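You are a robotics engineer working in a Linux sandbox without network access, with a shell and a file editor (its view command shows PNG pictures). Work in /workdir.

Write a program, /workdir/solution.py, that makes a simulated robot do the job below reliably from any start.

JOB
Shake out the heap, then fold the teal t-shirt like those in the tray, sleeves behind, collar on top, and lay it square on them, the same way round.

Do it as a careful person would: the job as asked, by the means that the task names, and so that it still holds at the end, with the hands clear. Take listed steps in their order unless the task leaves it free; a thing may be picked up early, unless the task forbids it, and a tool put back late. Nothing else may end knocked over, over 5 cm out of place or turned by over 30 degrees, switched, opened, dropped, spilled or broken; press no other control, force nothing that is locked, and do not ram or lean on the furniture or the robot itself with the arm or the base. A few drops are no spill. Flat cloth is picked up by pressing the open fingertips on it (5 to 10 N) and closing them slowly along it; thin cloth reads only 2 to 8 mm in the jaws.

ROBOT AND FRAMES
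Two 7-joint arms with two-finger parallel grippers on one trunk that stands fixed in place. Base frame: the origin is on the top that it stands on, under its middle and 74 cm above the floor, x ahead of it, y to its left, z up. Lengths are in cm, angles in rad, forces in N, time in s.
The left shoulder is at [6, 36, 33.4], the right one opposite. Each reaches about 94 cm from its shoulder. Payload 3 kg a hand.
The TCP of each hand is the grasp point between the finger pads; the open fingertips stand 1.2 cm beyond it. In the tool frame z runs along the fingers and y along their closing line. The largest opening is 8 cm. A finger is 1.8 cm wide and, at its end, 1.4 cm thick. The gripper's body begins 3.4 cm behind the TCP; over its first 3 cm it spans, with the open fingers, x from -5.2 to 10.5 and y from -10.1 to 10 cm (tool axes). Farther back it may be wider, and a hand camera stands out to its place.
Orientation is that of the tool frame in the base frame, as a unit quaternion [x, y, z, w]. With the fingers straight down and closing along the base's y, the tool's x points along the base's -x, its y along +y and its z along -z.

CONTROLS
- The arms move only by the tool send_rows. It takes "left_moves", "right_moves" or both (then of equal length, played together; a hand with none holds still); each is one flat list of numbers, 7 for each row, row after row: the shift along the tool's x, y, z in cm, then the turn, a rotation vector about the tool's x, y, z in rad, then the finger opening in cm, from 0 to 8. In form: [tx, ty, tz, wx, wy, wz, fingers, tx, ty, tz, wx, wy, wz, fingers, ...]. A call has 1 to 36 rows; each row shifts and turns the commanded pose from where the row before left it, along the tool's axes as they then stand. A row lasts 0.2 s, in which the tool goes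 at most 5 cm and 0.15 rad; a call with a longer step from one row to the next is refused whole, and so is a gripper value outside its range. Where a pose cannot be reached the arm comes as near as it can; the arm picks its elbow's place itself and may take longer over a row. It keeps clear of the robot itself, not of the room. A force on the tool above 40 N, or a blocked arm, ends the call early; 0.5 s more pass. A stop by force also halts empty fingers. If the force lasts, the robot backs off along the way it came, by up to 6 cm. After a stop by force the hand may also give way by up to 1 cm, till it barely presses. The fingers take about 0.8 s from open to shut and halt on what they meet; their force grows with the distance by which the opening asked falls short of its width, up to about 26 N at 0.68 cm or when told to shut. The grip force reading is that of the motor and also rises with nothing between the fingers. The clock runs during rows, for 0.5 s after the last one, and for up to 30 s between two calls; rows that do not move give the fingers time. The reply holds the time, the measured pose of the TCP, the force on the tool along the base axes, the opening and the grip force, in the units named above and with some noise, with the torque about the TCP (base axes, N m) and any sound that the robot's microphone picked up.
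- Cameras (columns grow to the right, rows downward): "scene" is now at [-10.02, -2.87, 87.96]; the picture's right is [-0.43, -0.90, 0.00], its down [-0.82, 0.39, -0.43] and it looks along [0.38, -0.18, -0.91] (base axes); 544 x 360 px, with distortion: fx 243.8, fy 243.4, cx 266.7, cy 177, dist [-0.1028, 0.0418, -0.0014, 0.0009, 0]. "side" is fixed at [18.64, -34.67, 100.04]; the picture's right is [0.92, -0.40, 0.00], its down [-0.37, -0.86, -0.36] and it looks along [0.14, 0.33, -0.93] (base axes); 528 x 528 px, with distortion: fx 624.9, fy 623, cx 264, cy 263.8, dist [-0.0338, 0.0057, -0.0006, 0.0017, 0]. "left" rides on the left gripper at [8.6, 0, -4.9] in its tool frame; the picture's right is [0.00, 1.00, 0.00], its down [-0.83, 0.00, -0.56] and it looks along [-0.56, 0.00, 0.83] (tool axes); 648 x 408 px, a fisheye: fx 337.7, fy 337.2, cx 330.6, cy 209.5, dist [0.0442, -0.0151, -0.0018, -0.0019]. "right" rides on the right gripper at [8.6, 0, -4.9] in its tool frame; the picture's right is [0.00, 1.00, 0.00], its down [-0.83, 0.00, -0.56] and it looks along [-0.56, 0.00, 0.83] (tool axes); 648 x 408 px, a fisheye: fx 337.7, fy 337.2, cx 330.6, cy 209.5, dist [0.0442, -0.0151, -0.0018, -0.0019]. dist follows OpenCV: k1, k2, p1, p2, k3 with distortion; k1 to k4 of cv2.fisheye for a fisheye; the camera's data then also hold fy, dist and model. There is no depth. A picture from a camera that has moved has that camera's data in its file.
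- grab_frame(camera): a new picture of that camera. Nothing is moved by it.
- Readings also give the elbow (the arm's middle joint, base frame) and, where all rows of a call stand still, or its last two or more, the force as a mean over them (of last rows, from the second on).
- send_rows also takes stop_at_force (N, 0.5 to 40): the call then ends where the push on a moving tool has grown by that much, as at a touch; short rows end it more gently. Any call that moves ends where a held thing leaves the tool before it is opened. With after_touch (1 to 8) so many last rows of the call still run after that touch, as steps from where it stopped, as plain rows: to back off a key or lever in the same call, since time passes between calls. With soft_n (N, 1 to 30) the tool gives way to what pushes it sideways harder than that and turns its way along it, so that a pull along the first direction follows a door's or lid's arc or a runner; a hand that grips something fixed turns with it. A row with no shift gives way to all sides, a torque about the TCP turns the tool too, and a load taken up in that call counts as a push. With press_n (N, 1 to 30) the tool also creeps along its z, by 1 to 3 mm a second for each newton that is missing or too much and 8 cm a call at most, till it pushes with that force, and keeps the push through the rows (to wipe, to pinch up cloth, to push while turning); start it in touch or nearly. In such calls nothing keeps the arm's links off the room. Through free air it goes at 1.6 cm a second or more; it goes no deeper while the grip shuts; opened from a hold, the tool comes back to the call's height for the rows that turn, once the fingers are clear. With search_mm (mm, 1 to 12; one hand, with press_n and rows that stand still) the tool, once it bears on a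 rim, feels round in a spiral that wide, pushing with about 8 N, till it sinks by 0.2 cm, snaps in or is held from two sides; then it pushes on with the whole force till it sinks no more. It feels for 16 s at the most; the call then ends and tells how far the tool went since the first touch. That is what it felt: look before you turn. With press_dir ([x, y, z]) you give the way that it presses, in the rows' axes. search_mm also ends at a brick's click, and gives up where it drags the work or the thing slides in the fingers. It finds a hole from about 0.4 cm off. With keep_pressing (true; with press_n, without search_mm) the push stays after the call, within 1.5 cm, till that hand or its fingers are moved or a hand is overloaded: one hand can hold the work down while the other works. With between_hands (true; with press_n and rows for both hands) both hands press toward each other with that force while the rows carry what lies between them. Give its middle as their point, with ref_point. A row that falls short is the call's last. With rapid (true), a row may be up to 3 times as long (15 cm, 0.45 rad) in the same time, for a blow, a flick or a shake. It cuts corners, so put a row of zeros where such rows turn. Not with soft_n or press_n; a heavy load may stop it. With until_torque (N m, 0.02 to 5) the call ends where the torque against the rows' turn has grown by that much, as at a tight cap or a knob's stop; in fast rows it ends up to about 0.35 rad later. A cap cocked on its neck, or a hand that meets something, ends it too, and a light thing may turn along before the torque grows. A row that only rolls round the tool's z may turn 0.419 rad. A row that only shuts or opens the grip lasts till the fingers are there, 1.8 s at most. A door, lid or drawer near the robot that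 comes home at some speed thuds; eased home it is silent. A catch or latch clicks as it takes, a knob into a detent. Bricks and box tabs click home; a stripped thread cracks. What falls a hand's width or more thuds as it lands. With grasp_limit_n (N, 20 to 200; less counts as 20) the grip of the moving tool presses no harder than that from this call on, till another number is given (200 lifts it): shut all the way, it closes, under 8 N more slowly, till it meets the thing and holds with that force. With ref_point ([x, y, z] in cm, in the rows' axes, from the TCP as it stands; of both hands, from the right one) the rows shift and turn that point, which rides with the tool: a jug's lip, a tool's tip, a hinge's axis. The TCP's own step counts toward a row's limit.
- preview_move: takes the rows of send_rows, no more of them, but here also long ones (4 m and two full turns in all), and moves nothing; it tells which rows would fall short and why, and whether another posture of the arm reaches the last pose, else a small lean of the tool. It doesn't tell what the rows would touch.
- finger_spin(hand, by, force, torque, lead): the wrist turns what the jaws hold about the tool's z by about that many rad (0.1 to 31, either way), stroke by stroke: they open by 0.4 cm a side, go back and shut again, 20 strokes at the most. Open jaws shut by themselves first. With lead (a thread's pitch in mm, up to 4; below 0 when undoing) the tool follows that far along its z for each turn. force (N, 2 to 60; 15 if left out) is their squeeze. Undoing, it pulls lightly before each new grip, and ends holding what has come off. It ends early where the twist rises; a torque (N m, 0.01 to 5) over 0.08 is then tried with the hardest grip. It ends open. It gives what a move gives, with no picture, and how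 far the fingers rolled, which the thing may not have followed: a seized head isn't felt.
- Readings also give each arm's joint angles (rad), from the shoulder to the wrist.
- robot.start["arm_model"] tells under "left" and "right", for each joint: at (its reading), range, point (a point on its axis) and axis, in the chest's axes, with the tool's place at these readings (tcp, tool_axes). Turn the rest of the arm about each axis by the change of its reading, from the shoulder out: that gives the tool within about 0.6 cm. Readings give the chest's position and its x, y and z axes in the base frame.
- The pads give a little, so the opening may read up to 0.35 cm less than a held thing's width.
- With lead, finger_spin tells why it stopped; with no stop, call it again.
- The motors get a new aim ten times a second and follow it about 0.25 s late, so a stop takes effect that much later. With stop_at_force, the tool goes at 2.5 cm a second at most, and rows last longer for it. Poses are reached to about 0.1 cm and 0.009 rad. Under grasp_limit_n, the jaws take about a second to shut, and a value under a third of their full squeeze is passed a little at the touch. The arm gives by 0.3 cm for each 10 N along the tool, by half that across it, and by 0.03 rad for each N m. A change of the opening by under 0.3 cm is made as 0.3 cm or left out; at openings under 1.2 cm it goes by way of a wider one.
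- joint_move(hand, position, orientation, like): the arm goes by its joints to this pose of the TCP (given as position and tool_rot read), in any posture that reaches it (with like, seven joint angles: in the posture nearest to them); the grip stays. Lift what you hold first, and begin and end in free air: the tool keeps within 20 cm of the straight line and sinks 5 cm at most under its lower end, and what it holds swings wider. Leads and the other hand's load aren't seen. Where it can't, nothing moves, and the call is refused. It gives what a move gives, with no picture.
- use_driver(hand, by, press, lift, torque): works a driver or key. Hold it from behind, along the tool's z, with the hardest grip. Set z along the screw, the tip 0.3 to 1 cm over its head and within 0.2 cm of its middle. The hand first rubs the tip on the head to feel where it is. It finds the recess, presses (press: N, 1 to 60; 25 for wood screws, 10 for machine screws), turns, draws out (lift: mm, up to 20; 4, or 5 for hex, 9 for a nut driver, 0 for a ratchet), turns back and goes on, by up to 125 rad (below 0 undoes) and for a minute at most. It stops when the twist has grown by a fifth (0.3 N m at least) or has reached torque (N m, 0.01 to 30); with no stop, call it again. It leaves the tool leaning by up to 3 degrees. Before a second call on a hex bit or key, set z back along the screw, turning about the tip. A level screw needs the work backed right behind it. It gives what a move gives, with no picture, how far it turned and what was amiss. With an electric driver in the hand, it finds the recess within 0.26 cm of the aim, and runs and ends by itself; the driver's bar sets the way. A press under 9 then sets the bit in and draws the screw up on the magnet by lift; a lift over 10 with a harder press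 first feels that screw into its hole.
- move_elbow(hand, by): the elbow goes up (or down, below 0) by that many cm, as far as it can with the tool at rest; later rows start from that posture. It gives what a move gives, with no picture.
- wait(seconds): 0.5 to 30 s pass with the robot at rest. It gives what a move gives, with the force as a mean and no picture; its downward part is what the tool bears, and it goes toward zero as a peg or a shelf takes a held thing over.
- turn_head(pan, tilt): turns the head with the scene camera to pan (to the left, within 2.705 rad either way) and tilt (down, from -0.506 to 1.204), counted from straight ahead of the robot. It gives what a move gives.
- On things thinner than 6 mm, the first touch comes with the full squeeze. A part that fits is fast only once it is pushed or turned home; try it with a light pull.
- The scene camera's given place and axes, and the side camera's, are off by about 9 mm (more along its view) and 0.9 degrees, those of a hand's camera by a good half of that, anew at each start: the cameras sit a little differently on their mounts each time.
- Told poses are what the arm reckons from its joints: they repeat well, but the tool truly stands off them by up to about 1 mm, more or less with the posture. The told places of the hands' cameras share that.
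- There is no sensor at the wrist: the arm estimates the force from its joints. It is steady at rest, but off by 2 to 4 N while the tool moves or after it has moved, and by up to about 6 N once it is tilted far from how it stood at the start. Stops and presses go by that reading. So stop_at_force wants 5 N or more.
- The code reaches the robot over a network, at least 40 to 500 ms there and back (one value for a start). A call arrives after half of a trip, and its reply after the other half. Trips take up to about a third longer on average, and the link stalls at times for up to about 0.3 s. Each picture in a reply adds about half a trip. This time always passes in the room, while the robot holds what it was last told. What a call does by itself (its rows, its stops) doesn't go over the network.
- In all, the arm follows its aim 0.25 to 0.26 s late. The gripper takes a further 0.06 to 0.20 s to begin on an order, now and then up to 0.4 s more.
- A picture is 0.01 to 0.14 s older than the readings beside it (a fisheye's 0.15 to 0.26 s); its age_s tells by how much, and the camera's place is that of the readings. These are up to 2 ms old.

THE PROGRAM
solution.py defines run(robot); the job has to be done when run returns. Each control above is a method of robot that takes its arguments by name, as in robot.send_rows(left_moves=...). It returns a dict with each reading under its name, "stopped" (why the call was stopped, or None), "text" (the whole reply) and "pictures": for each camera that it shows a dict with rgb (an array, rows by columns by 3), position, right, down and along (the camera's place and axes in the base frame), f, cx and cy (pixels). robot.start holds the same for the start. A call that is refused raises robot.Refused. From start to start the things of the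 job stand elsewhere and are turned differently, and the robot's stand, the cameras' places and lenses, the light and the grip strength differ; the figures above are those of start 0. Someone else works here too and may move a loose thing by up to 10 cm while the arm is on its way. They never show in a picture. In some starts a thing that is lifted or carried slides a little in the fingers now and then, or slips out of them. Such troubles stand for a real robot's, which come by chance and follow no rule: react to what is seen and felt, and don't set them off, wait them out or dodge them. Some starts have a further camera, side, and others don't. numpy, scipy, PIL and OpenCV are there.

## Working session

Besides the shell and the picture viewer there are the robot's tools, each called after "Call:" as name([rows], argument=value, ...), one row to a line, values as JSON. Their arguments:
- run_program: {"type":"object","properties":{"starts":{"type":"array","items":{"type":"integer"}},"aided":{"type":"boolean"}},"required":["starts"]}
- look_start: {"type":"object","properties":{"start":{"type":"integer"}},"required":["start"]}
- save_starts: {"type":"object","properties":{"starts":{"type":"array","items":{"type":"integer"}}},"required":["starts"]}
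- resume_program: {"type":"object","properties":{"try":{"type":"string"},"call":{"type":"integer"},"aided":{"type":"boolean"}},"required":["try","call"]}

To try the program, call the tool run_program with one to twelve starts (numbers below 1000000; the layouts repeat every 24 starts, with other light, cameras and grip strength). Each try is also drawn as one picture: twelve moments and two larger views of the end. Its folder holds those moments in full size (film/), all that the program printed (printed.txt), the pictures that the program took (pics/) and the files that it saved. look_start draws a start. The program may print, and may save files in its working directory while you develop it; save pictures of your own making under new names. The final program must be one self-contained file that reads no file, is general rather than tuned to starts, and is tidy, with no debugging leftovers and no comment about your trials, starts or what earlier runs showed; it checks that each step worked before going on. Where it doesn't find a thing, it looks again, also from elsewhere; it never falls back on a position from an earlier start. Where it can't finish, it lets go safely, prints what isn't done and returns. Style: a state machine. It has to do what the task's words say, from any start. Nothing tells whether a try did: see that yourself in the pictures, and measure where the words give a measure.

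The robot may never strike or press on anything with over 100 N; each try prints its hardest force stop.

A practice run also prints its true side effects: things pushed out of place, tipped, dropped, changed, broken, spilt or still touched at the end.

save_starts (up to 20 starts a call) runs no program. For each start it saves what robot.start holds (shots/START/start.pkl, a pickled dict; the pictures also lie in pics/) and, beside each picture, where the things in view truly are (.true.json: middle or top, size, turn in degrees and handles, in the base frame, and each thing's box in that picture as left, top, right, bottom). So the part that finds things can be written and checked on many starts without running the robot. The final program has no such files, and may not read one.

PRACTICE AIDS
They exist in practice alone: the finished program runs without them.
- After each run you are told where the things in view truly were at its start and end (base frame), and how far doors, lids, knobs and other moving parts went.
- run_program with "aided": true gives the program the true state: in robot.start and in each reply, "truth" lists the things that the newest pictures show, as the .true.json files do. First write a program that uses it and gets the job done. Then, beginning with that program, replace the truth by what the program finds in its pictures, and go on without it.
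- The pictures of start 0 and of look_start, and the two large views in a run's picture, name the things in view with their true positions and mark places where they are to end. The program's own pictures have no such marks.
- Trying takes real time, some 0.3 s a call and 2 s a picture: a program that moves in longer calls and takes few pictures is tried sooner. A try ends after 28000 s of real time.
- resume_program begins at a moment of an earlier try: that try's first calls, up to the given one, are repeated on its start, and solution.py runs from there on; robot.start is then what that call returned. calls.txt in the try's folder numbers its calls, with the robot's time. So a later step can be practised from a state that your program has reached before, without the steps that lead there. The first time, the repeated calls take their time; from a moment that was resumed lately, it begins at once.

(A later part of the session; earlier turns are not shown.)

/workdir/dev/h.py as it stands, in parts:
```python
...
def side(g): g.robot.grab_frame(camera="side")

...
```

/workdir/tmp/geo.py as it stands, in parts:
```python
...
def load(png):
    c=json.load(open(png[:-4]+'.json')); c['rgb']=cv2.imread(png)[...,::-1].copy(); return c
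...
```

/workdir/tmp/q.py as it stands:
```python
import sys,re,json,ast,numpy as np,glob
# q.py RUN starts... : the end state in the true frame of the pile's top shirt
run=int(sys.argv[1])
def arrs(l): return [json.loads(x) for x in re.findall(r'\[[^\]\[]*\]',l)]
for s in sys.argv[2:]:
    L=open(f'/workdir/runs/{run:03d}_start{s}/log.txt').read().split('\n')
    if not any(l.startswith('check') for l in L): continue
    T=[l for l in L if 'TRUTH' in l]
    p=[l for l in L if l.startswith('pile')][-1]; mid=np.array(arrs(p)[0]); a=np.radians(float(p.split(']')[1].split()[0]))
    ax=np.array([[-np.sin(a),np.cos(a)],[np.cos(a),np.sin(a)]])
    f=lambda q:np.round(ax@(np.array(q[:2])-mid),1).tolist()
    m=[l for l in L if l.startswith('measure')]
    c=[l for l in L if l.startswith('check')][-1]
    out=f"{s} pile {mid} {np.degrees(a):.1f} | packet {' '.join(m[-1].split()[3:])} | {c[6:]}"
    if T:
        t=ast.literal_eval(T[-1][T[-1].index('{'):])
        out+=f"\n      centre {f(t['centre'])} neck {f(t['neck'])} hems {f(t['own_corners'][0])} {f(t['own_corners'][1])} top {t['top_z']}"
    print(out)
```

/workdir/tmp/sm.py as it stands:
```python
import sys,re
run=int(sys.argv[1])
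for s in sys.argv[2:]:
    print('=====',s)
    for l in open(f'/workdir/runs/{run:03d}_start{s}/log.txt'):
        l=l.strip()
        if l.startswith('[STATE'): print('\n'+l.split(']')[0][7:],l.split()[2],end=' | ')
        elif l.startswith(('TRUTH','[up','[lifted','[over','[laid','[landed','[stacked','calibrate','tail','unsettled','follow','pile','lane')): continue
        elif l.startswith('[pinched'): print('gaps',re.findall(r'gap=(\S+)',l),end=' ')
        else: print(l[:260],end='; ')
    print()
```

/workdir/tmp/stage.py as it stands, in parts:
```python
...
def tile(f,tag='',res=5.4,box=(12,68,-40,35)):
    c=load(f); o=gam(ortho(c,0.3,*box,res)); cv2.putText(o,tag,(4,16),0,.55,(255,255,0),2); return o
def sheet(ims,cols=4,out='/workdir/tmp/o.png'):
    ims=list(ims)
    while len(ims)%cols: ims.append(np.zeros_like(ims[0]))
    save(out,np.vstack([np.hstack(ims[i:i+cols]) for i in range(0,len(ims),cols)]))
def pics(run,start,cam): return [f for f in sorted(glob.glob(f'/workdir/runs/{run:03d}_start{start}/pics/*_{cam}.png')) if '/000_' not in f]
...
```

Call:
run_program(starts=[141,142,143,144,145,146,147,148,149,150,151,164], aided=true)

```text
start 141: the program ran to its end; ended at 463 s after 205 calls; force stops 2, the hardest at 40 N; side effects: none; picture: runs/051_start141/film.png
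truly, at the start (base frame, cm): teal t-shirt middle [20.7, -18.4, 3.2], its own corners (two of the hem, then the upper outer ends) [[28.6, -17.7, 0.1], [21.4, -18.8, 0.1], [15.4, -8.8, 0.1], [26.5, -25.9, 0.1]], the middle of its top edge [12.3, -16.5, 0.5], 21% lying open
truly, at the end (base frame, cm): teal t-shirt middle [38.4, 0.0, 1.4], its own corners (two of the hem, then the upper outer ends) [[53.8, 1.4, 1.9], [50.8, 13.3, 0.6], [42.2, 8.5, 0.1], [29.1, -21.9, 1.7]], the middle of its top edge [45.2, -3.7, 0.3], 36% lying open; folded teal t-shirt middle [41.9, 39.4, 3.5], turned 83.0 degrees; folded teal t-shirt middle [40.9, 39.8, 1.4], turned 80.0 degrees; t-shirt tray middle [41.3, 39.0, 1.2], turned 82.0 degrees

start 142: the program ran to its end; ended at 476 s after 235 calls; force stops 1, the hardest at 40 N; side effects: none; picture: runs/051_start142/film.png
truly, at the start (base frame, cm): teal t-shirt middle [34.1, -31.0, 3.2], its own corners (two of the hem, then the upper outer ends) [[41.9, -29.4, 0.1], [34.8, -31.2, 0.1], [27.9, -21.9, 0.1], [40.6, -37.8, 0.1]], the middle of its top edge [25.5, -29.9, 0.5], 20% lying open
truly, at the end (base frame, cm): teal t-shirt middle [42.0, -8.4, 0.7], its own corners (two of the hem, then the upper outer ends) [[51.8, -5.8, 1.5], [31.7, 12.4, 3.4], [60.5, 3.1, 1.9], [29.8, -29.9, 1.0]], the middle of its top edge [52.6, -21.2, 0.2], 64% lying open; folded teal t-shirt middle [49.6, 35.2, 3.5], turned 87.0 degrees; folded teal t-shirt middle [48.6, 35.2, 1.4], turned 85.0 degrees; t-shirt tray middle [49.0, 34.8, 1.2], turned 86.0 degrees

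start 143: the program ran to its end; ended at 473 s after 209 calls; force stops 0; side effects: none; picture: runs/051_start143/film.png
truly, at the start (base frame, cm): teal t-shirt middle [30.9, -22.4, 3.2], its own corners (two of the hem, then the upper outer ends) [[38.7, -24.3, 0.1], [31.5, -22.9, 0.1], [29.1, -11.5, 0.1], [33.9, -31.4, 0.1]], the middle of its top edge [23.6, -17.8, 0.5], 21% lying open
truly, at the end (base frame, cm): teal t-shirt middle [41.7, -6.1, 1.7], its own corners (two of the hem, then the upper outer ends) [[46.5, 6.8, 1.4], [44.9, -8.8, 2.7], [45.9, -14.1, 0.8], [34.9, -13.5, 2.2]], the middle of its top edge [49.7, -20.1, 0.8], 30% lying open; folded teal t-shirt middle [42.8, 40.2, 3.5], turned 104.0 degrees; folded teal t-shirt middle [41.8, 38.9, 1.4], turned 102.0 degrees; t-shirt tray middle [42.4, 39.6, 1.2], turned 103.0 degrees

start 144: the program ran to its end; ended at 285 s after 144 calls; force stops 4, the hardest at 40 N; side effects: none; picture: runs/051_start144/film.png
truly, at the start (base frame, cm): teal t-shirt middle [24.9, -18.8, 3.2], its own corners (two of the hem, then the upper outer ends) [[32.8, -19.4, 0.1], [25.5, -19.2, 0.1], [21.3, -8.3, 0.1], [29.2, -27.2, 0.1]], the middle of its top edge [16.9, -15.4, 0.5], 21% lying open
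truly, at the end (base frame, cm): teal t-shirt middle [43.8, -9.8, 0.3], its own corners (two of the hem, then the upper outer ends) [[21.7, -25.5, 0.5], [21.4, 6.8, 0.9], [54.3, 13.8, 1.1], [54.3, -34.5, 0.7]], the middle of its top edge [63.7, -10.2, 0.2], 100% lying open; folded teal t-shirt middle [40.9, 39.8, 3.5], turned 77.0 degrees; folded teal t-shirt middle [39.9, 39.9, 1.4], turned 75.0 degrees; t-shirt tray middle [40.3, 39.4, 1.2], turned 76.0 degrees

start 145: the program ran to its end; ended at 460 s after 196 calls; force stops 0; side effects: none; picture: runs/051_start145/film.png
truly, at the start (base frame, cm): teal t-shirt middle [21.2, -19.4, 3.2], its own corners (two of the hem, then the upper outer ends) [[29.1, -18.9, 0.1], [21.9, -19.8, 0.1], [16.2, -9.6, 0.1], [26.8, -27.1, 0.1]], the middle of its top edge [12.8, -17.2, 0.5], 21% lying open
truly, at the end (base frame, cm): teal t-shirt middle [38.4, 0.2, 1.4], its own corners (two of the hem, then the upper outer ends) [[53.4, 1.2, 1.1], [52.1, 11.7, 1.0], [44.8, 9.7, 0.1], [29.6, -20.5, 0.9]], the middle of its top edge [44.5, -2.0, 0.2], 37% lying open; folded teal t-shirt middle [44.3, 39.1, 3.5], turned 104.0 degrees; folded teal t-shirt middle [43.3, 37.8, 1.4], turned 102.0 degrees; t-shirt tray middle [43.9, 38.5, 1.2], turned 103.0 degrees

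start 146: the program ran to its end; ended at 467 s after 227 calls; force stops 0; side effects: none; picture: runs/051_start146/film.png
truly, at the start (base frame, cm): teal t-shirt middle [33.4, -32.6, 3.2], its own corners (two of the hem, then the upper outer ends) [[40.8, -35.4, 0.1], [33.8, -33.2, 0.1], [32.8, -21.6, 0.1], [35.3, -41.9, 0.1]], the middle of its top edge [26.6, -27.2, 0.5], 21% lying open
truly, at the end (base frame, cm): teal t-shirt middle [35.3, -10.6, 0.9], its own corners (two of the hem, then the upper outer ends) [[31.0, 12.7, 5.0], [53.8, -0.9, 0.2], [37.6, -29.2, 0.9], [35.7, -15.6, 0.6]], the middle of its top edge [38.9, -26.6, 2.5], 50% lying open; folded teal t-shirt middle [47.0, 35.5, 3.5], turned 85.0 degrees; folded teal t-shirt middle [46.0, 35.7, 1.4], turned 82.0 degrees; t-shirt tray middle [46.4, 35.1, 1.2], turned 84.0 degrees

start 147: the program ran to its end; ended at 464 s after 224 calls; force stops 1, the hardest at 40 N; side effects: none; picture: runs/051_start147/film.png
truly, at the start (base frame, cm): teal t-shirt middle [23.1, -18.0, 3.2], its own corners (two of the hem, then the upper outer ends) [[31.0, -18.6, 0.1], [23.7, -18.4, 0.1], [19.6, -7.5, 0.1], [27.4, -26.4, 0.1]], the middle of its top edge [15.1, -14.6, 0.5], 20% lying open
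truly, at the end (base frame, cm): teal t-shirt middle [43.9, -10.8, 2.0], its own corners (two of the hem, then the upper outer ends) [[52.7, -13.4, 0.7], [45.6, 7.1, 3.3], [41.7, -19.7, 3.2], [32.5, -11.3, 0.3]], the middle of its top edge [48.8, -17.8, 0.2], 27% lying open; folded teal t-shirt middle [42.4, 38.6, 3.5], turned 77.0 degrees; folded teal t-shirt middle [41.5, 38.7, 1.4], turned 75.0 degrees; t-shirt tray middle [41.8, 38.3, 1.2], turned 76.0 degrees

start 148: the program ran to its end; ended at 298 s after 146 calls; force stops 0; side effects: none; picture: runs/051_start148/film.png
truly, at the start (base frame, cm): teal t-shirt middle [35.5, -21.8, 3.2], its own corners (two of the hem, then the upper outer ends) [[43.4, -21.2, 0.1], [36.2, -22.2, 0.1], [30.3, -12.1, 0.1], [41.2, -29.4, 0.1]], the middle of its top edge [27.1, -19.8, 0.5], 20% lying open
truly, at the end (base frame, cm): teal t-shirt middle [45.2, -9.5, 0.4], its own corners (two of the hem, then the upper outer ends) [[22.6, -24.9, 1.1], [24.5, 6.5, 0.1], [55.7, 14.3, 1.4], [55.1, -34.2, 0.3]], the middle of its top edge [65.1, -9.9, 0.2], 98% lying open; folded teal t-shirt middle [50.2, 41.4, 3.5], turned 91.0 degrees; folded teal t-shirt middle [49.2, 41.0, 1.4], turned 88.0 degrees; t-shirt tray middle [49.7, 40.9, 1.2], turned 90.0 degrees

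start 149: the program ran to its end; ended at 466 s after 230 calls; force stops 0; side effects: none; picture: runs/051_start149/film.png
truly, at the start (base frame, cm): teal t-shirt middle [27.4, -26.2, 3.2], its own corners (two of the hem, then the upper outer ends) [[35.3, -26.9, 0.1], [28.0, -26.6, 0.1], [23.9, -15.7, 0.1], [31.7, -34.6, 0.1]], the middle of its top edge [19.4, -22.7, 0.5], 20% lying open
truly, at the end (base frame, cm): teal t-shirt middle [43.1, -6.2, 1.8], its own corners (two of the hem, then the upper outer ends) [[46.2, 3.3, 3.3], [43.1, -8.9, 5.3], [43.5, -10.5, 0.4], [38.8, -7.4, 0.1]], the middle of its top edge [47.3, -21.0, 0.7], 26% lying open; folded teal t-shirt middle [41.1, 39.7, 3.5], turned 94.0 degrees; folded teal t-shirt middle [39.8, 39.1, 1.4], turned 91.0 degrees; t-shirt tray middle [40.6, 39.2, 1.2], turned 92.0 degrees

start 150: the program ran to its end; ended at 347 s after 148 calls; force stops 2, the hardest at 40 N; side effects: none; picture: runs/051_start150/film.png
truly, at the start (base frame, cm): teal t-shirt middle [33.2, -32.2, 3.2], its own corners (two of the hem, then the upper outer ends) [[40.8, -29.9, 0.1], [34.0, -32.4, 0.1], [26.1, -23.8, 0.1], [40.4, -38.3, 0.1]], the middle of its top edge [24.5, -31.9, 0.5], 20% lying open
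truly, at the end (base frame, cm): teal t-shirt middle [45.2, -9.7, 0.4], its own corners (two of the hem, then the upper outer ends) [[23.3, -25.1, 0.2], [23.0, 6.5, 1.0], [55.0, 13.4, 0.8], [53.9, -31.1, 1.0]], the middle of its top edge [65.1, -10.1, 0.2], 97% lying open; folded teal t-shirt middle [47.6, 35.8, 3.5], turned 96.0 degrees; folded teal t-shirt middle [46.5, 35.0, 1.4], turned 93.0 degrees; t-shirt tray middle [47.2, 35.3, 1.2], turned 95.0 degrees

start 151: the program ran to its end; ended at 288 s after 148 calls; force stops 2, the hardest at 40 N; side effects: none; picture: runs/051_start151/film.png
truly, at the start (base frame, cm): teal t-shirt middle [30.0, -22.2, 3.2], its own corners (two of the hem, then the upper outer ends) [[37.7, -24.0, 0.1], [30.5, -22.7, 0.1], [28.0, -11.4, 0.1], [33.1, -31.1, 0.1]], the middle of its top edge [22.5, -17.6, 0.5], 21% lying open
truly, at the end (base frame, cm): teal t-shirt middle [45.0, -10.3, 0.4], its own corners (two of the hem, then the upper outer ends) [[23.8, -26.1, 0.2], [24.6, 5.9, 0.1], [55.1, 13.1, 1.3], [55.2, -33.2, 0.5]], the middle of its top edge [64.9, -10.6, 0.2], 95% lying open; folded teal t-shirt middle [47.2, 33.8, 3.5], turned 109.0 degrees; folded teal t-shirt middle [46.3, 32.8, 1.4], turned 106.0 degrees; t-shirt tray middle [46.8, 33.2, 1.2], turned 107.0 degrees

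start 164: the program ran to its end; ended at 353 s after 148 calls; force stops 2, the hardest at 40 N; side effects: none; picture: runs/051_start164/film.png
truly, at the start (base frame, cm): teal t-shirt middle [24.4, -27.0, 3.2], its own corners (two of the hem, then the upper outer ends) [[31.9, -29.8, 0.1], [24.9, -27.6, 0.1], [23.9, -16.0, 0.1], [26.3, -36.3, 0.1]], the middle of its top edge [17.7, -21.5, 0.5], 20% lying open
truly, at the end (base frame, cm): teal t-shirt middle [42.8, -10.6, 0.2], its own corners (two of the hem, then the upper outer ends) [[21.0, -24.7, 0.2], [20.3, 5.8, 0.9], [53.2, 13.3, 0.7], [53.6, -34.9, 0.9]], the middle of its top edge [60.5, -10.8, -3.3], 97% lying open; folded teal t-shirt middle [38.5, 40.7, 3.5], turned 96.0 degrees; folded teal t-shirt middle [37.3, 39.9, 1.4], turned 93.0 degrees; t-shirt tray middle [38.1, 40.2, 1.2], turned 94.0 degrees
```

```bash
cd /workdir; python3 tmp/sm.py 51 141 142 143 145 146 147 149 | sed -E 's/SHORT stopped in row [0-9]+ \((left|right) hand\): the force[^;]*; the commanded[^;]*;/F40;/g' | awk '/=====/{print; p=0} /^stack/{p=1} p' | cut -c1-260
```

```text
===== 141
stack t=277.1 | measure [42.8, -7.92] -0.02 width 17.89 length 22.14 out 0.3; gaps ['0.84', '0.81'] skew [8.69, 8.11]; elbow left 8.5 [-6.0, 36.2, 63.82]; elbow right -7.56 [19.29, -15.2, 54.79]; 
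check t=334.2 | check [-9.65, -12.25] [9.65, 10.92] 396.96 21.84 print -0.02 -2.2 3.27 overhang 1.39; FORCED take back; 
shake_out t=351.4 | 
take_back t=351.4 | gaps ['0.28', '3.47'] 
hang t=368.1 | 
take_end t=381.8 | 
hang t=393.7 | 
take_end t=405.6 | gaps ['0.28', '0.4'] 
open_out t=420.9 | 
inspect t=436.6 | inspect area 540.28 cut False hem [44.75, -7.08] 134.44 1.42 motif 0.0 edge 63.0; 
take_corners t=445.5 | corners 33.1 25.48 [28.02, 6.0] [29.05, -22.03] [52.97, 0.85]; 
shake_out t=445.5 | gaps ['0.5', '3.5'] 
withdraw t=457.0 | 
===== 142
===== 143
stack t=269.2 | measure [43.2, -7.68] -0.0 width 19.53 length 22.35 out 0.55; gaps ['0.78', '0.68'] skew [9.76, 8.59]; elbow left 7.39 [-5.39, 35.11, 63.99]; elbow right -7.15 [17.19, -16.2, 56.89]; 
check t=327.8 | check [-11.15, -12.86] [9.76, 12.02] 461.76 23.4 print 0.01 -2.87 3.67 overhang 2.13; FORCED take back; 
shake_out t=346.1 | 
take_back t=346.1 | gaps ['0.37', '3.46'] 
hang t=362.8 | 
take_end t=375.2 | 
hang t=386.7 | 
take_end t=398.8 | gaps ['0.36', '0.43'] 
open_out t=413.3 | 
inspect t=428.3 | inspect area 520.44 cut False hem [44.84, -7.96] 134.69 1.39 motif 0.0 edge 63.2; 
take_corners t=436.9 | corners 32.79 24.87 [29.17, 6.02] [29.5, -21.53] [53.49, 0.83]; 
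shake_out t=436.9 | gaps ['0.36', '3.52'] 
hang t=448.2 | 
withdraw t=460.6 | 
===== 145
stack t=283.9 | measure [42.45, -8.7] 0.02 width 18.85 length 21.91 out 0.14; gaps ['0.74', '0.71'] skew [9.97, 8.41]; elbow left 9.23 [-6.32, 38.09, 63.59]; elbow right -8.1 [20.1, -16.79, 55.69]; 
check t=344.9 | check [-10.44, -12.07] [9.77, 11.77] 419.44 21.52 print 0.37 -1.75 3.74 overhang 1.46; FORCED take back; 
shake_out t=362.2 | 
take_back t=362.2 | gaps ['0.41', '3.46'] 
hang t=379.4 | 
take_end t=392.3 | 
hang t=404.4 | 
take_end t=416.5 | gaps ['0.41', '0.41'] 
open_out t=431.8 | 
inspect t=447.1 | inspect area 560.24 cut False hem [45.31, -6.58] 133.16 1.36 motif 0.0 edge 63.0; 
withdraw t=455.8 | 
===== 146
stack t=246.6 | measure [44.92, -8.41] -0.03 width 18.61 length 22.27 out 0.23; gaps ['0.83', '0.86'] skew [7.94, 9.63]; elbow left 6.99 [-5.22, 35.91, 64.11]; 
check t=295.7 | check [-10.84, -12.01] [10.02, 11.26] 408.8 21.64 print -0.42 -1.42 3.71 overhang 1.95; FORCED take back; 
shake_out t=312.4 | 
take_back t=312.4 | gaps ['0.42', '3.49'] 
hang t=327.7 | 
take_end t=338.9 | 
hang t=348.9 | 
take_end t=360.0 | gaps ['0.42', '0.29'] 
open_out t=373.7 | 
inspect t=387.5 | inspect area 520.64 cut False hem [45.93, -7.88] 131.71 1.62 motif 0.0 edge 68.0; 
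take_corners t=395.2 | corners 31.6 25.27 [30.02, 5.91] [30.82, -21.89] [54.37, -0.81]; 
shake_out t=395.2 | gaps ['0.48', '3.46'] 
hang t=405.3 | 
take_end t=416.4 | 
hang t=423.3 | 
take_end t=434.4 | gaps ['0.48', '0.67'] 
open_out t=447.8 | 
withdraw t=461.8 | 
===== 147
===== 149
stack t=270.6 | measure [43.14, -5.42] -0.05 width 19.42 length 22.0 out 0.21; gaps ['0.82', '0.86'] skew [8.27, 9.13]; elbow left 9.02 [-6.29, 37.52, 63.6]; 
check t=317.6 | check [-9.83, -12.12] [10.05, 10.92] 407.08 21.48 print 0.1 -2.26 3.64 overhang 1.26; FORCED take back; 
shake_out t=333.9 | 
take_back t=333.9 | gaps ['0.43', '3.47'] 
hang t=348.8 | 
take_end t=361.7 | 
hang t=371.4 | 
take_end t=382.4 | gaps ['0.39', '0.47'] 
open_out t=394.9 | 
inspect t=408.6 | inspect area 535.44 cut False hem [44.55, -7.29] 131.7 1.52 motif 0.0 edge 63.2; 
take_corners t=416.2 | corners 32.18 25.21 [28.9, 7.21] [29.04, -21.29] [53.09, 0.1]; 
shake_out t=416.2 | gaps ['0.47', '3.55'] 
hang t=426.0 | 
take_end t=436.8 | 
hang t=443.6 | 
withdraw t=454.4 | 
```

```bash
cd /workdir && python3 tmp/sm.py 51 144 148 150 151 164 | sed -E 's/SHORT stopped in row [0-9]+ \((left|right) hand\): the force[^;]*; the commanded[^;]*;/F40;/g' | awk '/=====/{print; p=0} /FORCED/{p=1} p' | cut -c1-220; python3 tmp/q.py 51 141 142 143 145 146 147 149 | grep -v centre
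```

```text
===== 144
fold_left t=158.3 | FORCED hem 0; 
shake_out t=158.3 | gaps ['0.35', '3.56'] 
hang t=168.8 | 
take_end t=179.9 | gaps ['0.32', '0.5'] 
open_out t=192.5 | 
inspect t=205.8 | inspect area 1044.76 cut False hem [44.67, 6.68] -102.08 1.03 motif 0.0 edge 63.0; 
take_corners t=213.7 | corners 49.13 33.1 [27.96, 16.66] [26.21, -32.98] [58.54, 4.01]; F40; gaps ['0.43', '0.41'] 
lay_out t=228.0 | 
inspect t=244.3 | inspect area 944.88 cut False hem [36.47, -9.87] 2.03 0.43 motif 0.0 edge 63.0; tips [[25.53, 23.27], [24.09, 22.36]]; 
draw_flat t=252.1 | gaps ['0.38', '0.36'] 
inspect t=273.6 | inspect area 1512.84 cut False hem [21.2, -9.31] -0.66 0.49 motif 0.0 edge 63.0; tips [[24.83, 32.82], [25.31, 32.77]]; neck -0.49 41.57 0.35; 
fold_left t=281.1 | FLAT AGAIN; 
withdraw t=281.1 | 
===== 148
fold_left t=170.0 | FORCED hem 0; 
shake_out t=170.0 | gaps ['0.35', '3.54'] 
hang t=181.0 | 
take_end t=192.3 | gaps ['0.32', '0.28'] 
open_out t=205.1 | 
inspect t=218.9 | inspect area 1009.68 cut False hem [47.02, 6.59] -102.59 1.01 motif 0.0 edge 67.8; 
take_corners t=226.4 | corners 49.94 32.77 [30.43, 15.96] [29.24, -34.39] [60.99, 4.15]; gaps ['0.32', '0.39'] 
lay_out t=240.6 | 
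inspect t=256.6 | inspect area 1088.32 cut False hem [37.17, -8.83] 0.59 0.38 motif 0.0 edge 67.8; tips [[25.31, 24.19], [24.84, 23.49]]; 
draw_flat t=263.7 | gaps ['0.35', '0.32'] 
inspect t=286.2 | inspect area 1471.6 cut False hem [22.92, -8.67] -2.35 0.46 motif 0.0 edge 67.8; tips [[25.51, 32.06], [23.94, 33.18]]; neck 0.62 41.16 0.4; 
fold_left t=294.5 | FLAT AGAIN; 
withdraw t=294.5 | 
===== 150
fold_left t=198.4 | FORCED hem 0; 
shake_out t=198.4 | gaps ['0.32', '3.48'] 
hang t=211.4 | 
take_end t=223.8 | gaps ['0.29', '0.61'] 
open_out t=239.8 | 
inspect t=255.9 | inspect area 1010.8 cut False hem [46.77, 6.17] -103.88 1.02 motif 0.0 edge 68.0; 
take_corners t=264.9 | corners 48.88 32.72 [29.95, 16.07] [28.9, -33.83] [60.24, 3.68]; gaps ['0.38', '0.38'] 
lay_out t=281.8 | 
inspect t=300.4 | inspect area 1028.2 cut False hem [37.32, -9.43] 0.04 0.43 motif 0.0 edge 68.0; tips [[25.02, 22.77], [24.44, 22.71]]; 
draw_flat t=308.4 | gaps ['0.38', '0.29'] 
inspect t=333.9 | inspect area 1458.0 cut False hem [22.82, -9.15] -0.67 0.42 motif 0.0 edge 68.0; tips [[24.16, 32.01], [23.14, 33.1]]; neck -0.19 41.53 0.47; 
fold_left t=342.4 | FLAT AGAIN; 
withdraw t=342.4 | 
===== 151
fold_left t=163.7 | FORCED hem 0; 
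shake_out t=163.7 | gaps ['0.48', '3.54'] 
hang t=174.2 | 
take_end t=185.4 | gaps ['0.32', '0.48'] 
open_out t=197.7 | 
inspect t=211.7 | inspect area 922.68 cut False hem [45.83, 6.71] -107.91 1.21 motif 0.0 edge 67.8; 
take_corners t=219.1 | corners 47.6 30.82 [29.94, 15.25] [29.82, -33.57] [58.73, 4.25]; gaps ['0.41', '0.41'] 
lay_out t=232.9 | 
inspect t=248.1 | inspect area 955.32 cut False hem [38.26, -9.45] -1.08 0.27 motif 0.0 edge 67.8; tips [[24.42, 21.25], [24.5, 22.18]]; 
draw_flat t=254.9 | gaps ['0.41', '0.37'] 
inspect t=276.6 | inspect area 1376.72 cut False hem [24.11, -9.43] -2.79 0.41 motif 0.0 edge 67.8; tips [[24.96, 29.78], [22.51, 32.61]]; neck 0.74 39.41 0.61; 
fold_left t=284.1 | FLAT AGAIN; 
withdraw t=284.1 | 
===== 164
fold_left t=203.5 | FORCED hem 0; 
shake_out t=203.5 | gaps ['0.43', '3.53'] 
hang t=216.7 | 
take_end t=229.2 | gaps ['0.41', '0.43'] 
open_out t=244.7 | 
inspect t=260.8 | inspect area 1036.88 cut False hem [43.83, 5.76] -101.19 0.99 motif 0.0 edge 58.0; 
take_corners t=270.0 | corners 47.99 33.15 [27.08, 15.62] [25.99, -32.56] [57.86, 3.31]; gaps ['0.43', '0.48'] 
lay_out t=287.0 | 
inspect t=306.9 | inspect area 861.56 cut False hem [34.59, -11.16] 4.71 0.4 motif 0.0 edge 58.0; tips [[25.3, 22.55], [23.72, 18.54]]; 
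draw_flat t=315.3 | gaps ['0.36', '0.46'] 
inspect t=339.2 | inspect area 1414.28 cut False hem [20.31, -9.98] 0.09 0.39 motif 0.0 edge 58.0; tips [[24.36, 32.63], [25.26, 32.75]]; 
fold_left t=347.9 | FLAT AGAIN; 
withdraw t=347.9 | 
141 pile [41.97 39.3 ] -6.6 | packet -0.02 width 17.89 length 22.14 out 0.3 | [-9.65, -12.25] [9.65, 10.92] 396.96 21.84 print -0.02 -2.2 3.27 overhang 1.39
143 pile [43.05 40.09] 14.3 | packet -0.0 width 19.53 length 22.35 out 0.55 | [-11.15, -12.86] [9.76, 12.02] 461.76 23.4 print 0.01 -2.87 3.67 overhang 2.13
145 pile [44.45 39.06] 14.4 | packet 0.02 width 18.85 length 21.91 out 0.14 | [-10.44, -12.07] [9.77, 11.77] 419.44 21.52 print 0.37 -1.75 3.74 overhang 1.46
146 pile [47.2  35.36] -4.6 | packet -0.03 width 18.61 length 22.27 out 0.23 | [-10.84, -12.01] [10.02, 11.26] 408.8 21.64 print -0.42 -1.42 3.71 overhang 1.95
149 pile [41.24 39.71] 3.8 | packet -0.05 width 19.42 length 22.0 out 0.21 | [-9.83, -12.12] [10.05, 10.92] 407.08 21.48 print 0.1 -2.26 3.64 overhang 1.26
```

```bash
cd /workdir && python3 tmp/sm.py 51 142 147 | sed -E 's/SHORT stopped in row [0-9]+ \((left|right) hand\): the force[^;]*; the commanded[^;]*;/F40;/g' | awk '/=====/{print; p=0} /FORCED/{p=1} p' | cut -c1-220; cd tmp; cat > z.py <<'E'
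from stage import *
ims=[]
for s,k in ((142,3),(147,3),(146,3),(149,3)):
    fs=[f for f in pics(51,s,'left') if load(f)['position'][2]>58.5 and load(f)['position'][1]<10 and int(f.split('/')[-1][:3])>38][k:]
    fr=[f for f in pics(51,s,'right') if 34<load(f)['position'][2]<38][1:]
    row=[tile(f,f"{s}:{f.split('/')[-1][:3]}",3.6,(12,70,-36,30)) for f in sorted(fs+fr)][-7:]
    while len(row)<7: row.append(np.zeros_like(row[0]))
    ims+=row
sheet(ims,7)
E
python3 z.py
```

```text
===== 142
fold_left t=165.8 | FORCED hem 0; 
shake_out t=165.8 | gaps ['0.34', '3.56'] 
hang t=176.8 | 
take_end t=188.2 | gaps ['0.22', '0.47'] 
open_out t=201.1 | 
inspect t=214.9 | inspect area 879.88 cut False hem [44.93, 5.99] -123.48 1.18 motif 0.0 edge 68.0; 
take_corners t=222.4 | corners 41.26 29.8 [30.54, 15.0] [29.2, -33.36] [55.38, -1.47]; 
shake_out t=222.4 | gaps ['0.4', '3.53'] 
hang t=234.9 | 
take_end t=246.1 | gaps ['0.4', '0.62'] 
open_out t=259.2 | elbow right -6.14 [2.49, -38.82, 65.8]; 
inspect t=274.3 | inspect area 882.16 cut False hem [48.94, -21.07] 148.36 1.35 motif 21.12 edge 68.0; 
take_corners t=281.9 | corners 40.41 30.6 [30.14, 15.4] [28.05, -34.82] [53.96, -3.81]; 
shake_out t=281.9 | gaps ['0.59', '3.47'] 
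hang t=293.6 | 
take_end t=304.6 | gaps ['0.47', '0.4'] 
open_out t=317.4 | 
inspect t=330.8 | inspect area 958.56 cut False hem [56.84, -11.89] 172.59 0.29 motif 0.0 edge 68.0; 
take_sleeves t=338.4 | F40; gaps ['0.47', '0.43'] 
lay_out t=351.9 | 
inspect t=367.7 | inspect area 816.28 cut False hem [43.08, -11.31] 5.27 0.48 motif 13.84 edge 68.0; 
take_sleeves t=374.6 | 
shake_out t=374.6 | gaps ['0.31', '3.5'] 
hang t=385.6 | 
take_end t=396.5 | 
hang t=403.7 | 
take_end t=414.8 | gaps ['0.25', '0.4'] 
open_out t=427.9 | 
inspect t=441.6 | inspect area 958.48 cut False hem [47.91, 7.48] -106.89 1.13 motif 0.0 edge 68.0; 
take_corners t=449.4 | corners 48.49 32.24 [30.54, 14.32] [28.41, -31.38] [61.21, 4.34]; gaps ['0.34', '0.47'] 
withdraw t=463.3 | 
===== 147
fold_left t=158.4 | FORCED hem 1; 
shake_out t=158.4 | gaps ['0.36', '3.53'] 
hang t=169.5 | 
take_end t=180.3 | gaps ['0.36', '0.31'] 
open_out t=192.8 | 
inspect t=206.2 | inspect area 971.84 cut False hem [46.35, 10.16] -109.48 0.94 motif 12.12 edge 62.8; 
take_corners t=214.1 | corners 49.14 34.11 [26.91, 14.99] [28.2, -31.51] [59.84, 6.09]; F40; gaps ['0.36', '0.19'] 
lay_out t=227.8 | 
inspect t=243.7 | inspect area 991.76 cut False hem [35.0, -7.81] -0.82 0.42 motif 6.2 edge 62.8; 
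take_sleeves t=251.4 | 
shake_out t=251.4 | gaps ['0.38', '3.5'] 
hang t=262.4 | 
take_end t=273.2 | gaps ['0.31', '0.34'] 
open_out t=286.6 | 
inspect t=301.6 | inspect area 806.08 cut False hem [27.17, -12.52] -3.2 1.86 motif 0.0 edge 62.8; 
take_corners t=309.2 | corners 41.78 23.7 [27.19, 14.54] [27.48, -31.02] [48.84, 4.89]; 
shake_out t=309.2 | gaps ['0.34', '3.53'] 
hang t=320.5 | 
take_end t=331.4 | gaps ['0.31', '0.38'] 
open_out t=343.9 | 
inspect t=357.3 | inspect area 962.64 cut False hem [44.58, 6.08] -103.47 1.2 motif 20.56 edge 62.8; 
take_corners t=364.8 | corners 49.45 32.98 [28.3, 16.69] [27.21, -35.38] [58.33, 3.04]; gaps ['0.34', '0.31'] 
lay_out t=378.4 | 
inspect t=394.9 | inspect area 986.56 cut False hem [34.83, -8.97] 1.97 0.5 motif 0.72 edge 62.8; tips [[24.74, 24.13], [25.35, 22.64]]; 
draw_flat t=401.9 | gaps ['0.22', '0.48'] 
inspect t=422.8 | inspect area 1517.08 cut False hem [20.67, -8.93] -2.3 0.53 motif 21.56 edge 62.8; 
take_sleeves t=430.6 | 
shake_out t=430.6 | gaps ['0.29', '3.55'] 
hang t=441.8 | 
withdraw t=452.6 | 
```

View /workdir/tmp/o.png

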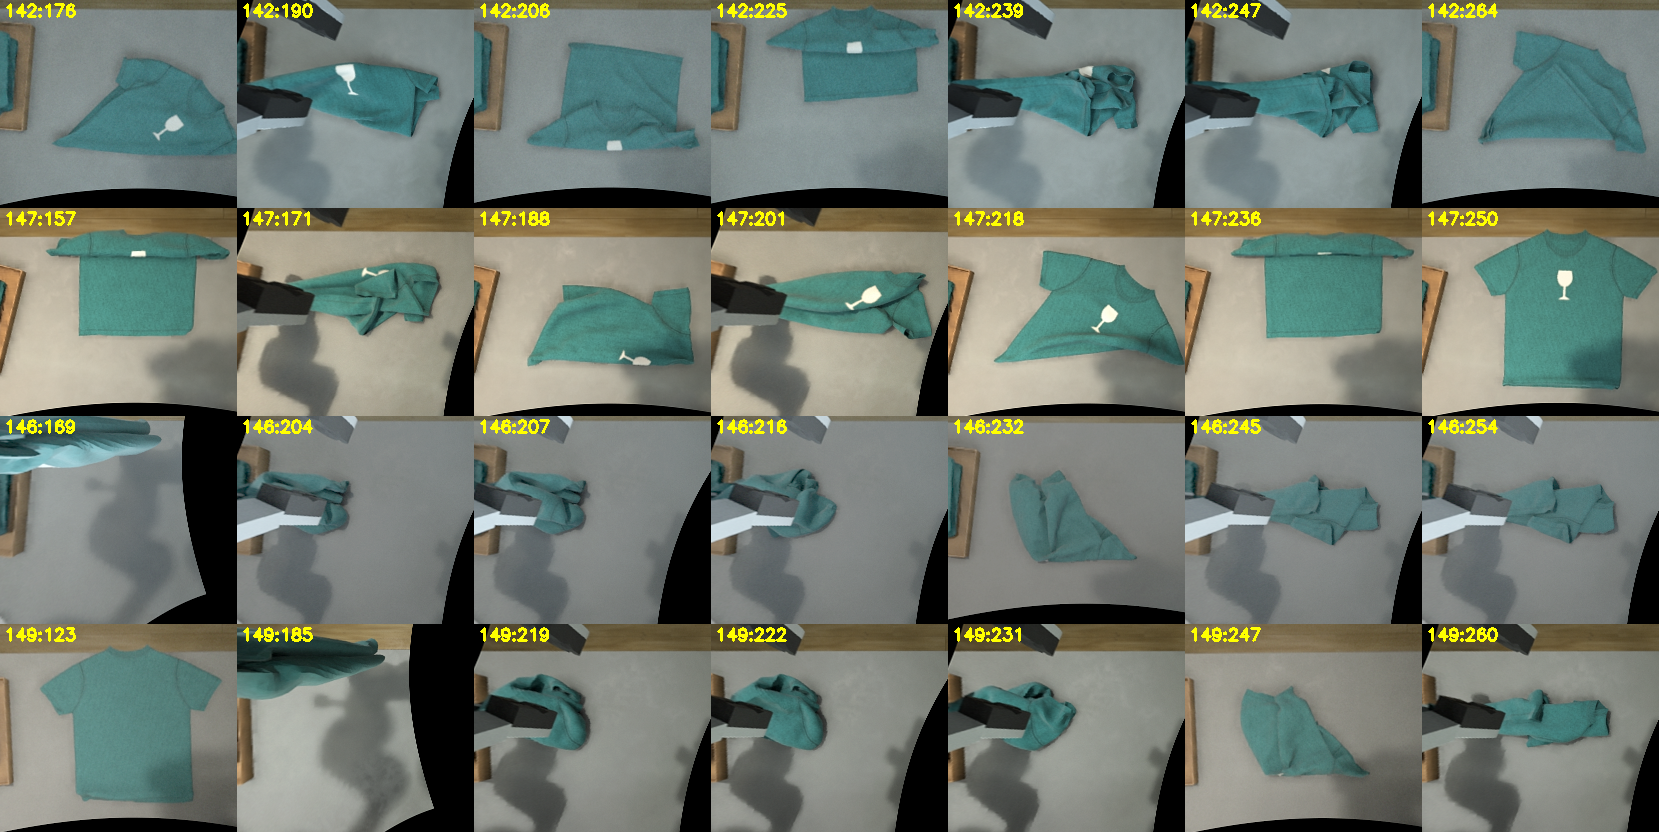

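```bash
cd /workdir/tmp && cat top.py; cat fin.py | head -30; ls ../runs/051_start141/pics | tr '\n' ' '
```

```text
import sys,re,json
from stage import *
# top.py RUN starts... : the last straight-down look at the pile, redrawn in the pile's frame with its true outline
run=int(sys.argv[1]); ims=[]
def arrs(l): return [json.loads(x) for x in re.findall(r'\[[^\]\[]*\]',l)]
G=lib('motion','vision','dbg')
for s in sys.argv[2:]:
    L=open(f'/workdir/runs/{run:03d}_start{s}/log.txt').read().split('\n')
    c=arrs([l for l in L if l.startswith('calibrate')][0]); mount=np.array(c[0]+[a/57.3 for a in c[1]])
    p=[l for l in L if l.startswith('pile')][-1]; mid=np.array(arrs(p)[0]); pa=np.radians(float(p.split(']')[1].split()[0]))
    C=[load(f) for f in pics(run,s,'left')]; cam=[k for k in C if abs(k['position'][2]-42)<.5 and np.linalg.norm(np.array(k['position'][:2])-mid)<8]
    if not cam: continue
    cam=cam[-1]; k=11; U,V=np.meshgrid(np.arange(-15,15,1/k),np.arange(-16,16,1/k))
    px=G['project'](cam,np.dstack([G['local_frame'](mid,pa)[0](np.stack([U,V],-1)),np.full_like(U,6.0)]),mount).astype(np.float32)
    im=cv2.remap(cam['rgb'],px[...,0],px[...,1],cv2.INTER_CUBIC).astype(np.float32); im=np.clip((im/np.median(im[...,1]))**1.4*125,0,255).astype(np.uint8)
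    cv2.rectangle(im,(int((15-9.45)*k),int((16-11.45-.2)*k)),(int((15+9.45)*k),int((16+11.45-.2)*k)),(255,255,0),1); cv2.putText(im,s,(4,16),0,.6,(255,255,0),2); ims.append(im)
sheet(ims,4)
import sys
from stage import *
# fin.py RUN starts... : strip, packet, before stacking, on pile (top, side) for finished tries
run=int(sys.argv[1]); ims=[]; H=236
def fit(im,tag,w):
    im=im.astype(np.float32); m=np.median(im[...,1]); im=np.clip((im/m)**1.3*125,0,255).astype(np.uint8)
    s=min(w/im.shape[1],H/im.shape[0]); im=cv2.resize(im,None,fx=s,fy=s,interpolation=cv2.INTER_CUBIC)
    o=np.zeros((H,w,3),np.uint8); o[:im.shape[0],:im.shape[1]]=im[:H,:w]; cv2.putText(o,tag,(4,16),0,.5,(255,255,0),2); return o
for s in sys.argv[2:]:
    P=pics(run,s,'left'); rd=lambda f:cv2.imread(f)[...,::-1]
    ims.append(np.hstack([fit(rd(f)[b[1]:b[3],b[0]:b[2]],s+':'+f.split('/')[-1][:3],w) for f,b,w in ((P[-7],(240,0,420,290),150),(P[-5],(200,10,460,290),220),(P[-4],(0,0,648,408),375),(P[-2],(190,30,470,270),275),(P[-1],(170,60,560,380),290))]))
sheet(ims,1)
000_left.json 000_left.png 000_right.json 000_right.png 000_scene.json 000_scene.png 000_side.json 000_side.png 005_left.json 005_left.png 009_left.json 009_left.png 013_left.json 013_left.png 017_left.json 017_left.png 021_left.json 021_left.png 024_left.json 024_left.png 027_left.json 027_left.png 031_left.json 031_left.png 034_left.json 034_left.png 050_right.json 050_right.png 070_left.json 070_left.png 094_left.json 094_left.png 110_left.json 110_left.png 126_left.json 126_left.png 141_left.json 141_left.png 157_left.json 157_left.png 161_left.json 161_left.png 171_left.json 171_left.png 173_right.json 173_right.png 181_left.json 181_left.png 189_left.json 189_left.png 192_left.json 192_left.png 194_left.json 194_left.png 209_right.json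 209_right.png 212_right.json 212_right.png 221_right.json 221_right.png 237_left.json 237_left.png 
```

```bash
cd /workdir/tmp && cat > side.py <<'E'
import sys
from stage import *
# side.py RUN:start ... : top and side look of the final stack
ims=[]
def fit(im,tag,w,H):
    im=im.astype(np.float32); m=np.median(im[...,1]); im=np.clip((im/m)**1.3*125,0,255).astype(np.uint8)
    im=cv2.resize(im,(w,H),interpolation=cv2.INTER_CUBIC); cv2.putText(im,tag,(4,16),0,.5,(255,255,0),2); return im
for a in sys.argv[1:]:
    run,s=a.split(':'); P=pics(int(run),s,'left'); C=[load(f) for f in P]
    i=[i for i,c in enumerate(C) if abs(c['position'][2]-42)<.5 and c['position'][1]>20][-1]
    ims.append(np.hstack([fit(C[i]['rgb'][30:270,210:450],a,264,264),fit(C[i+1]['rgb'][60:380,170:560],'',322,264)]))
sheet(ims,3)
E
python3 side.py 51:141 51:143 51:145 51:146 51:149 50:103 50:104 50:105 50:107 50:52 50:54 50:60 50:61 50:93 50:99
```

```text
(no output)
```

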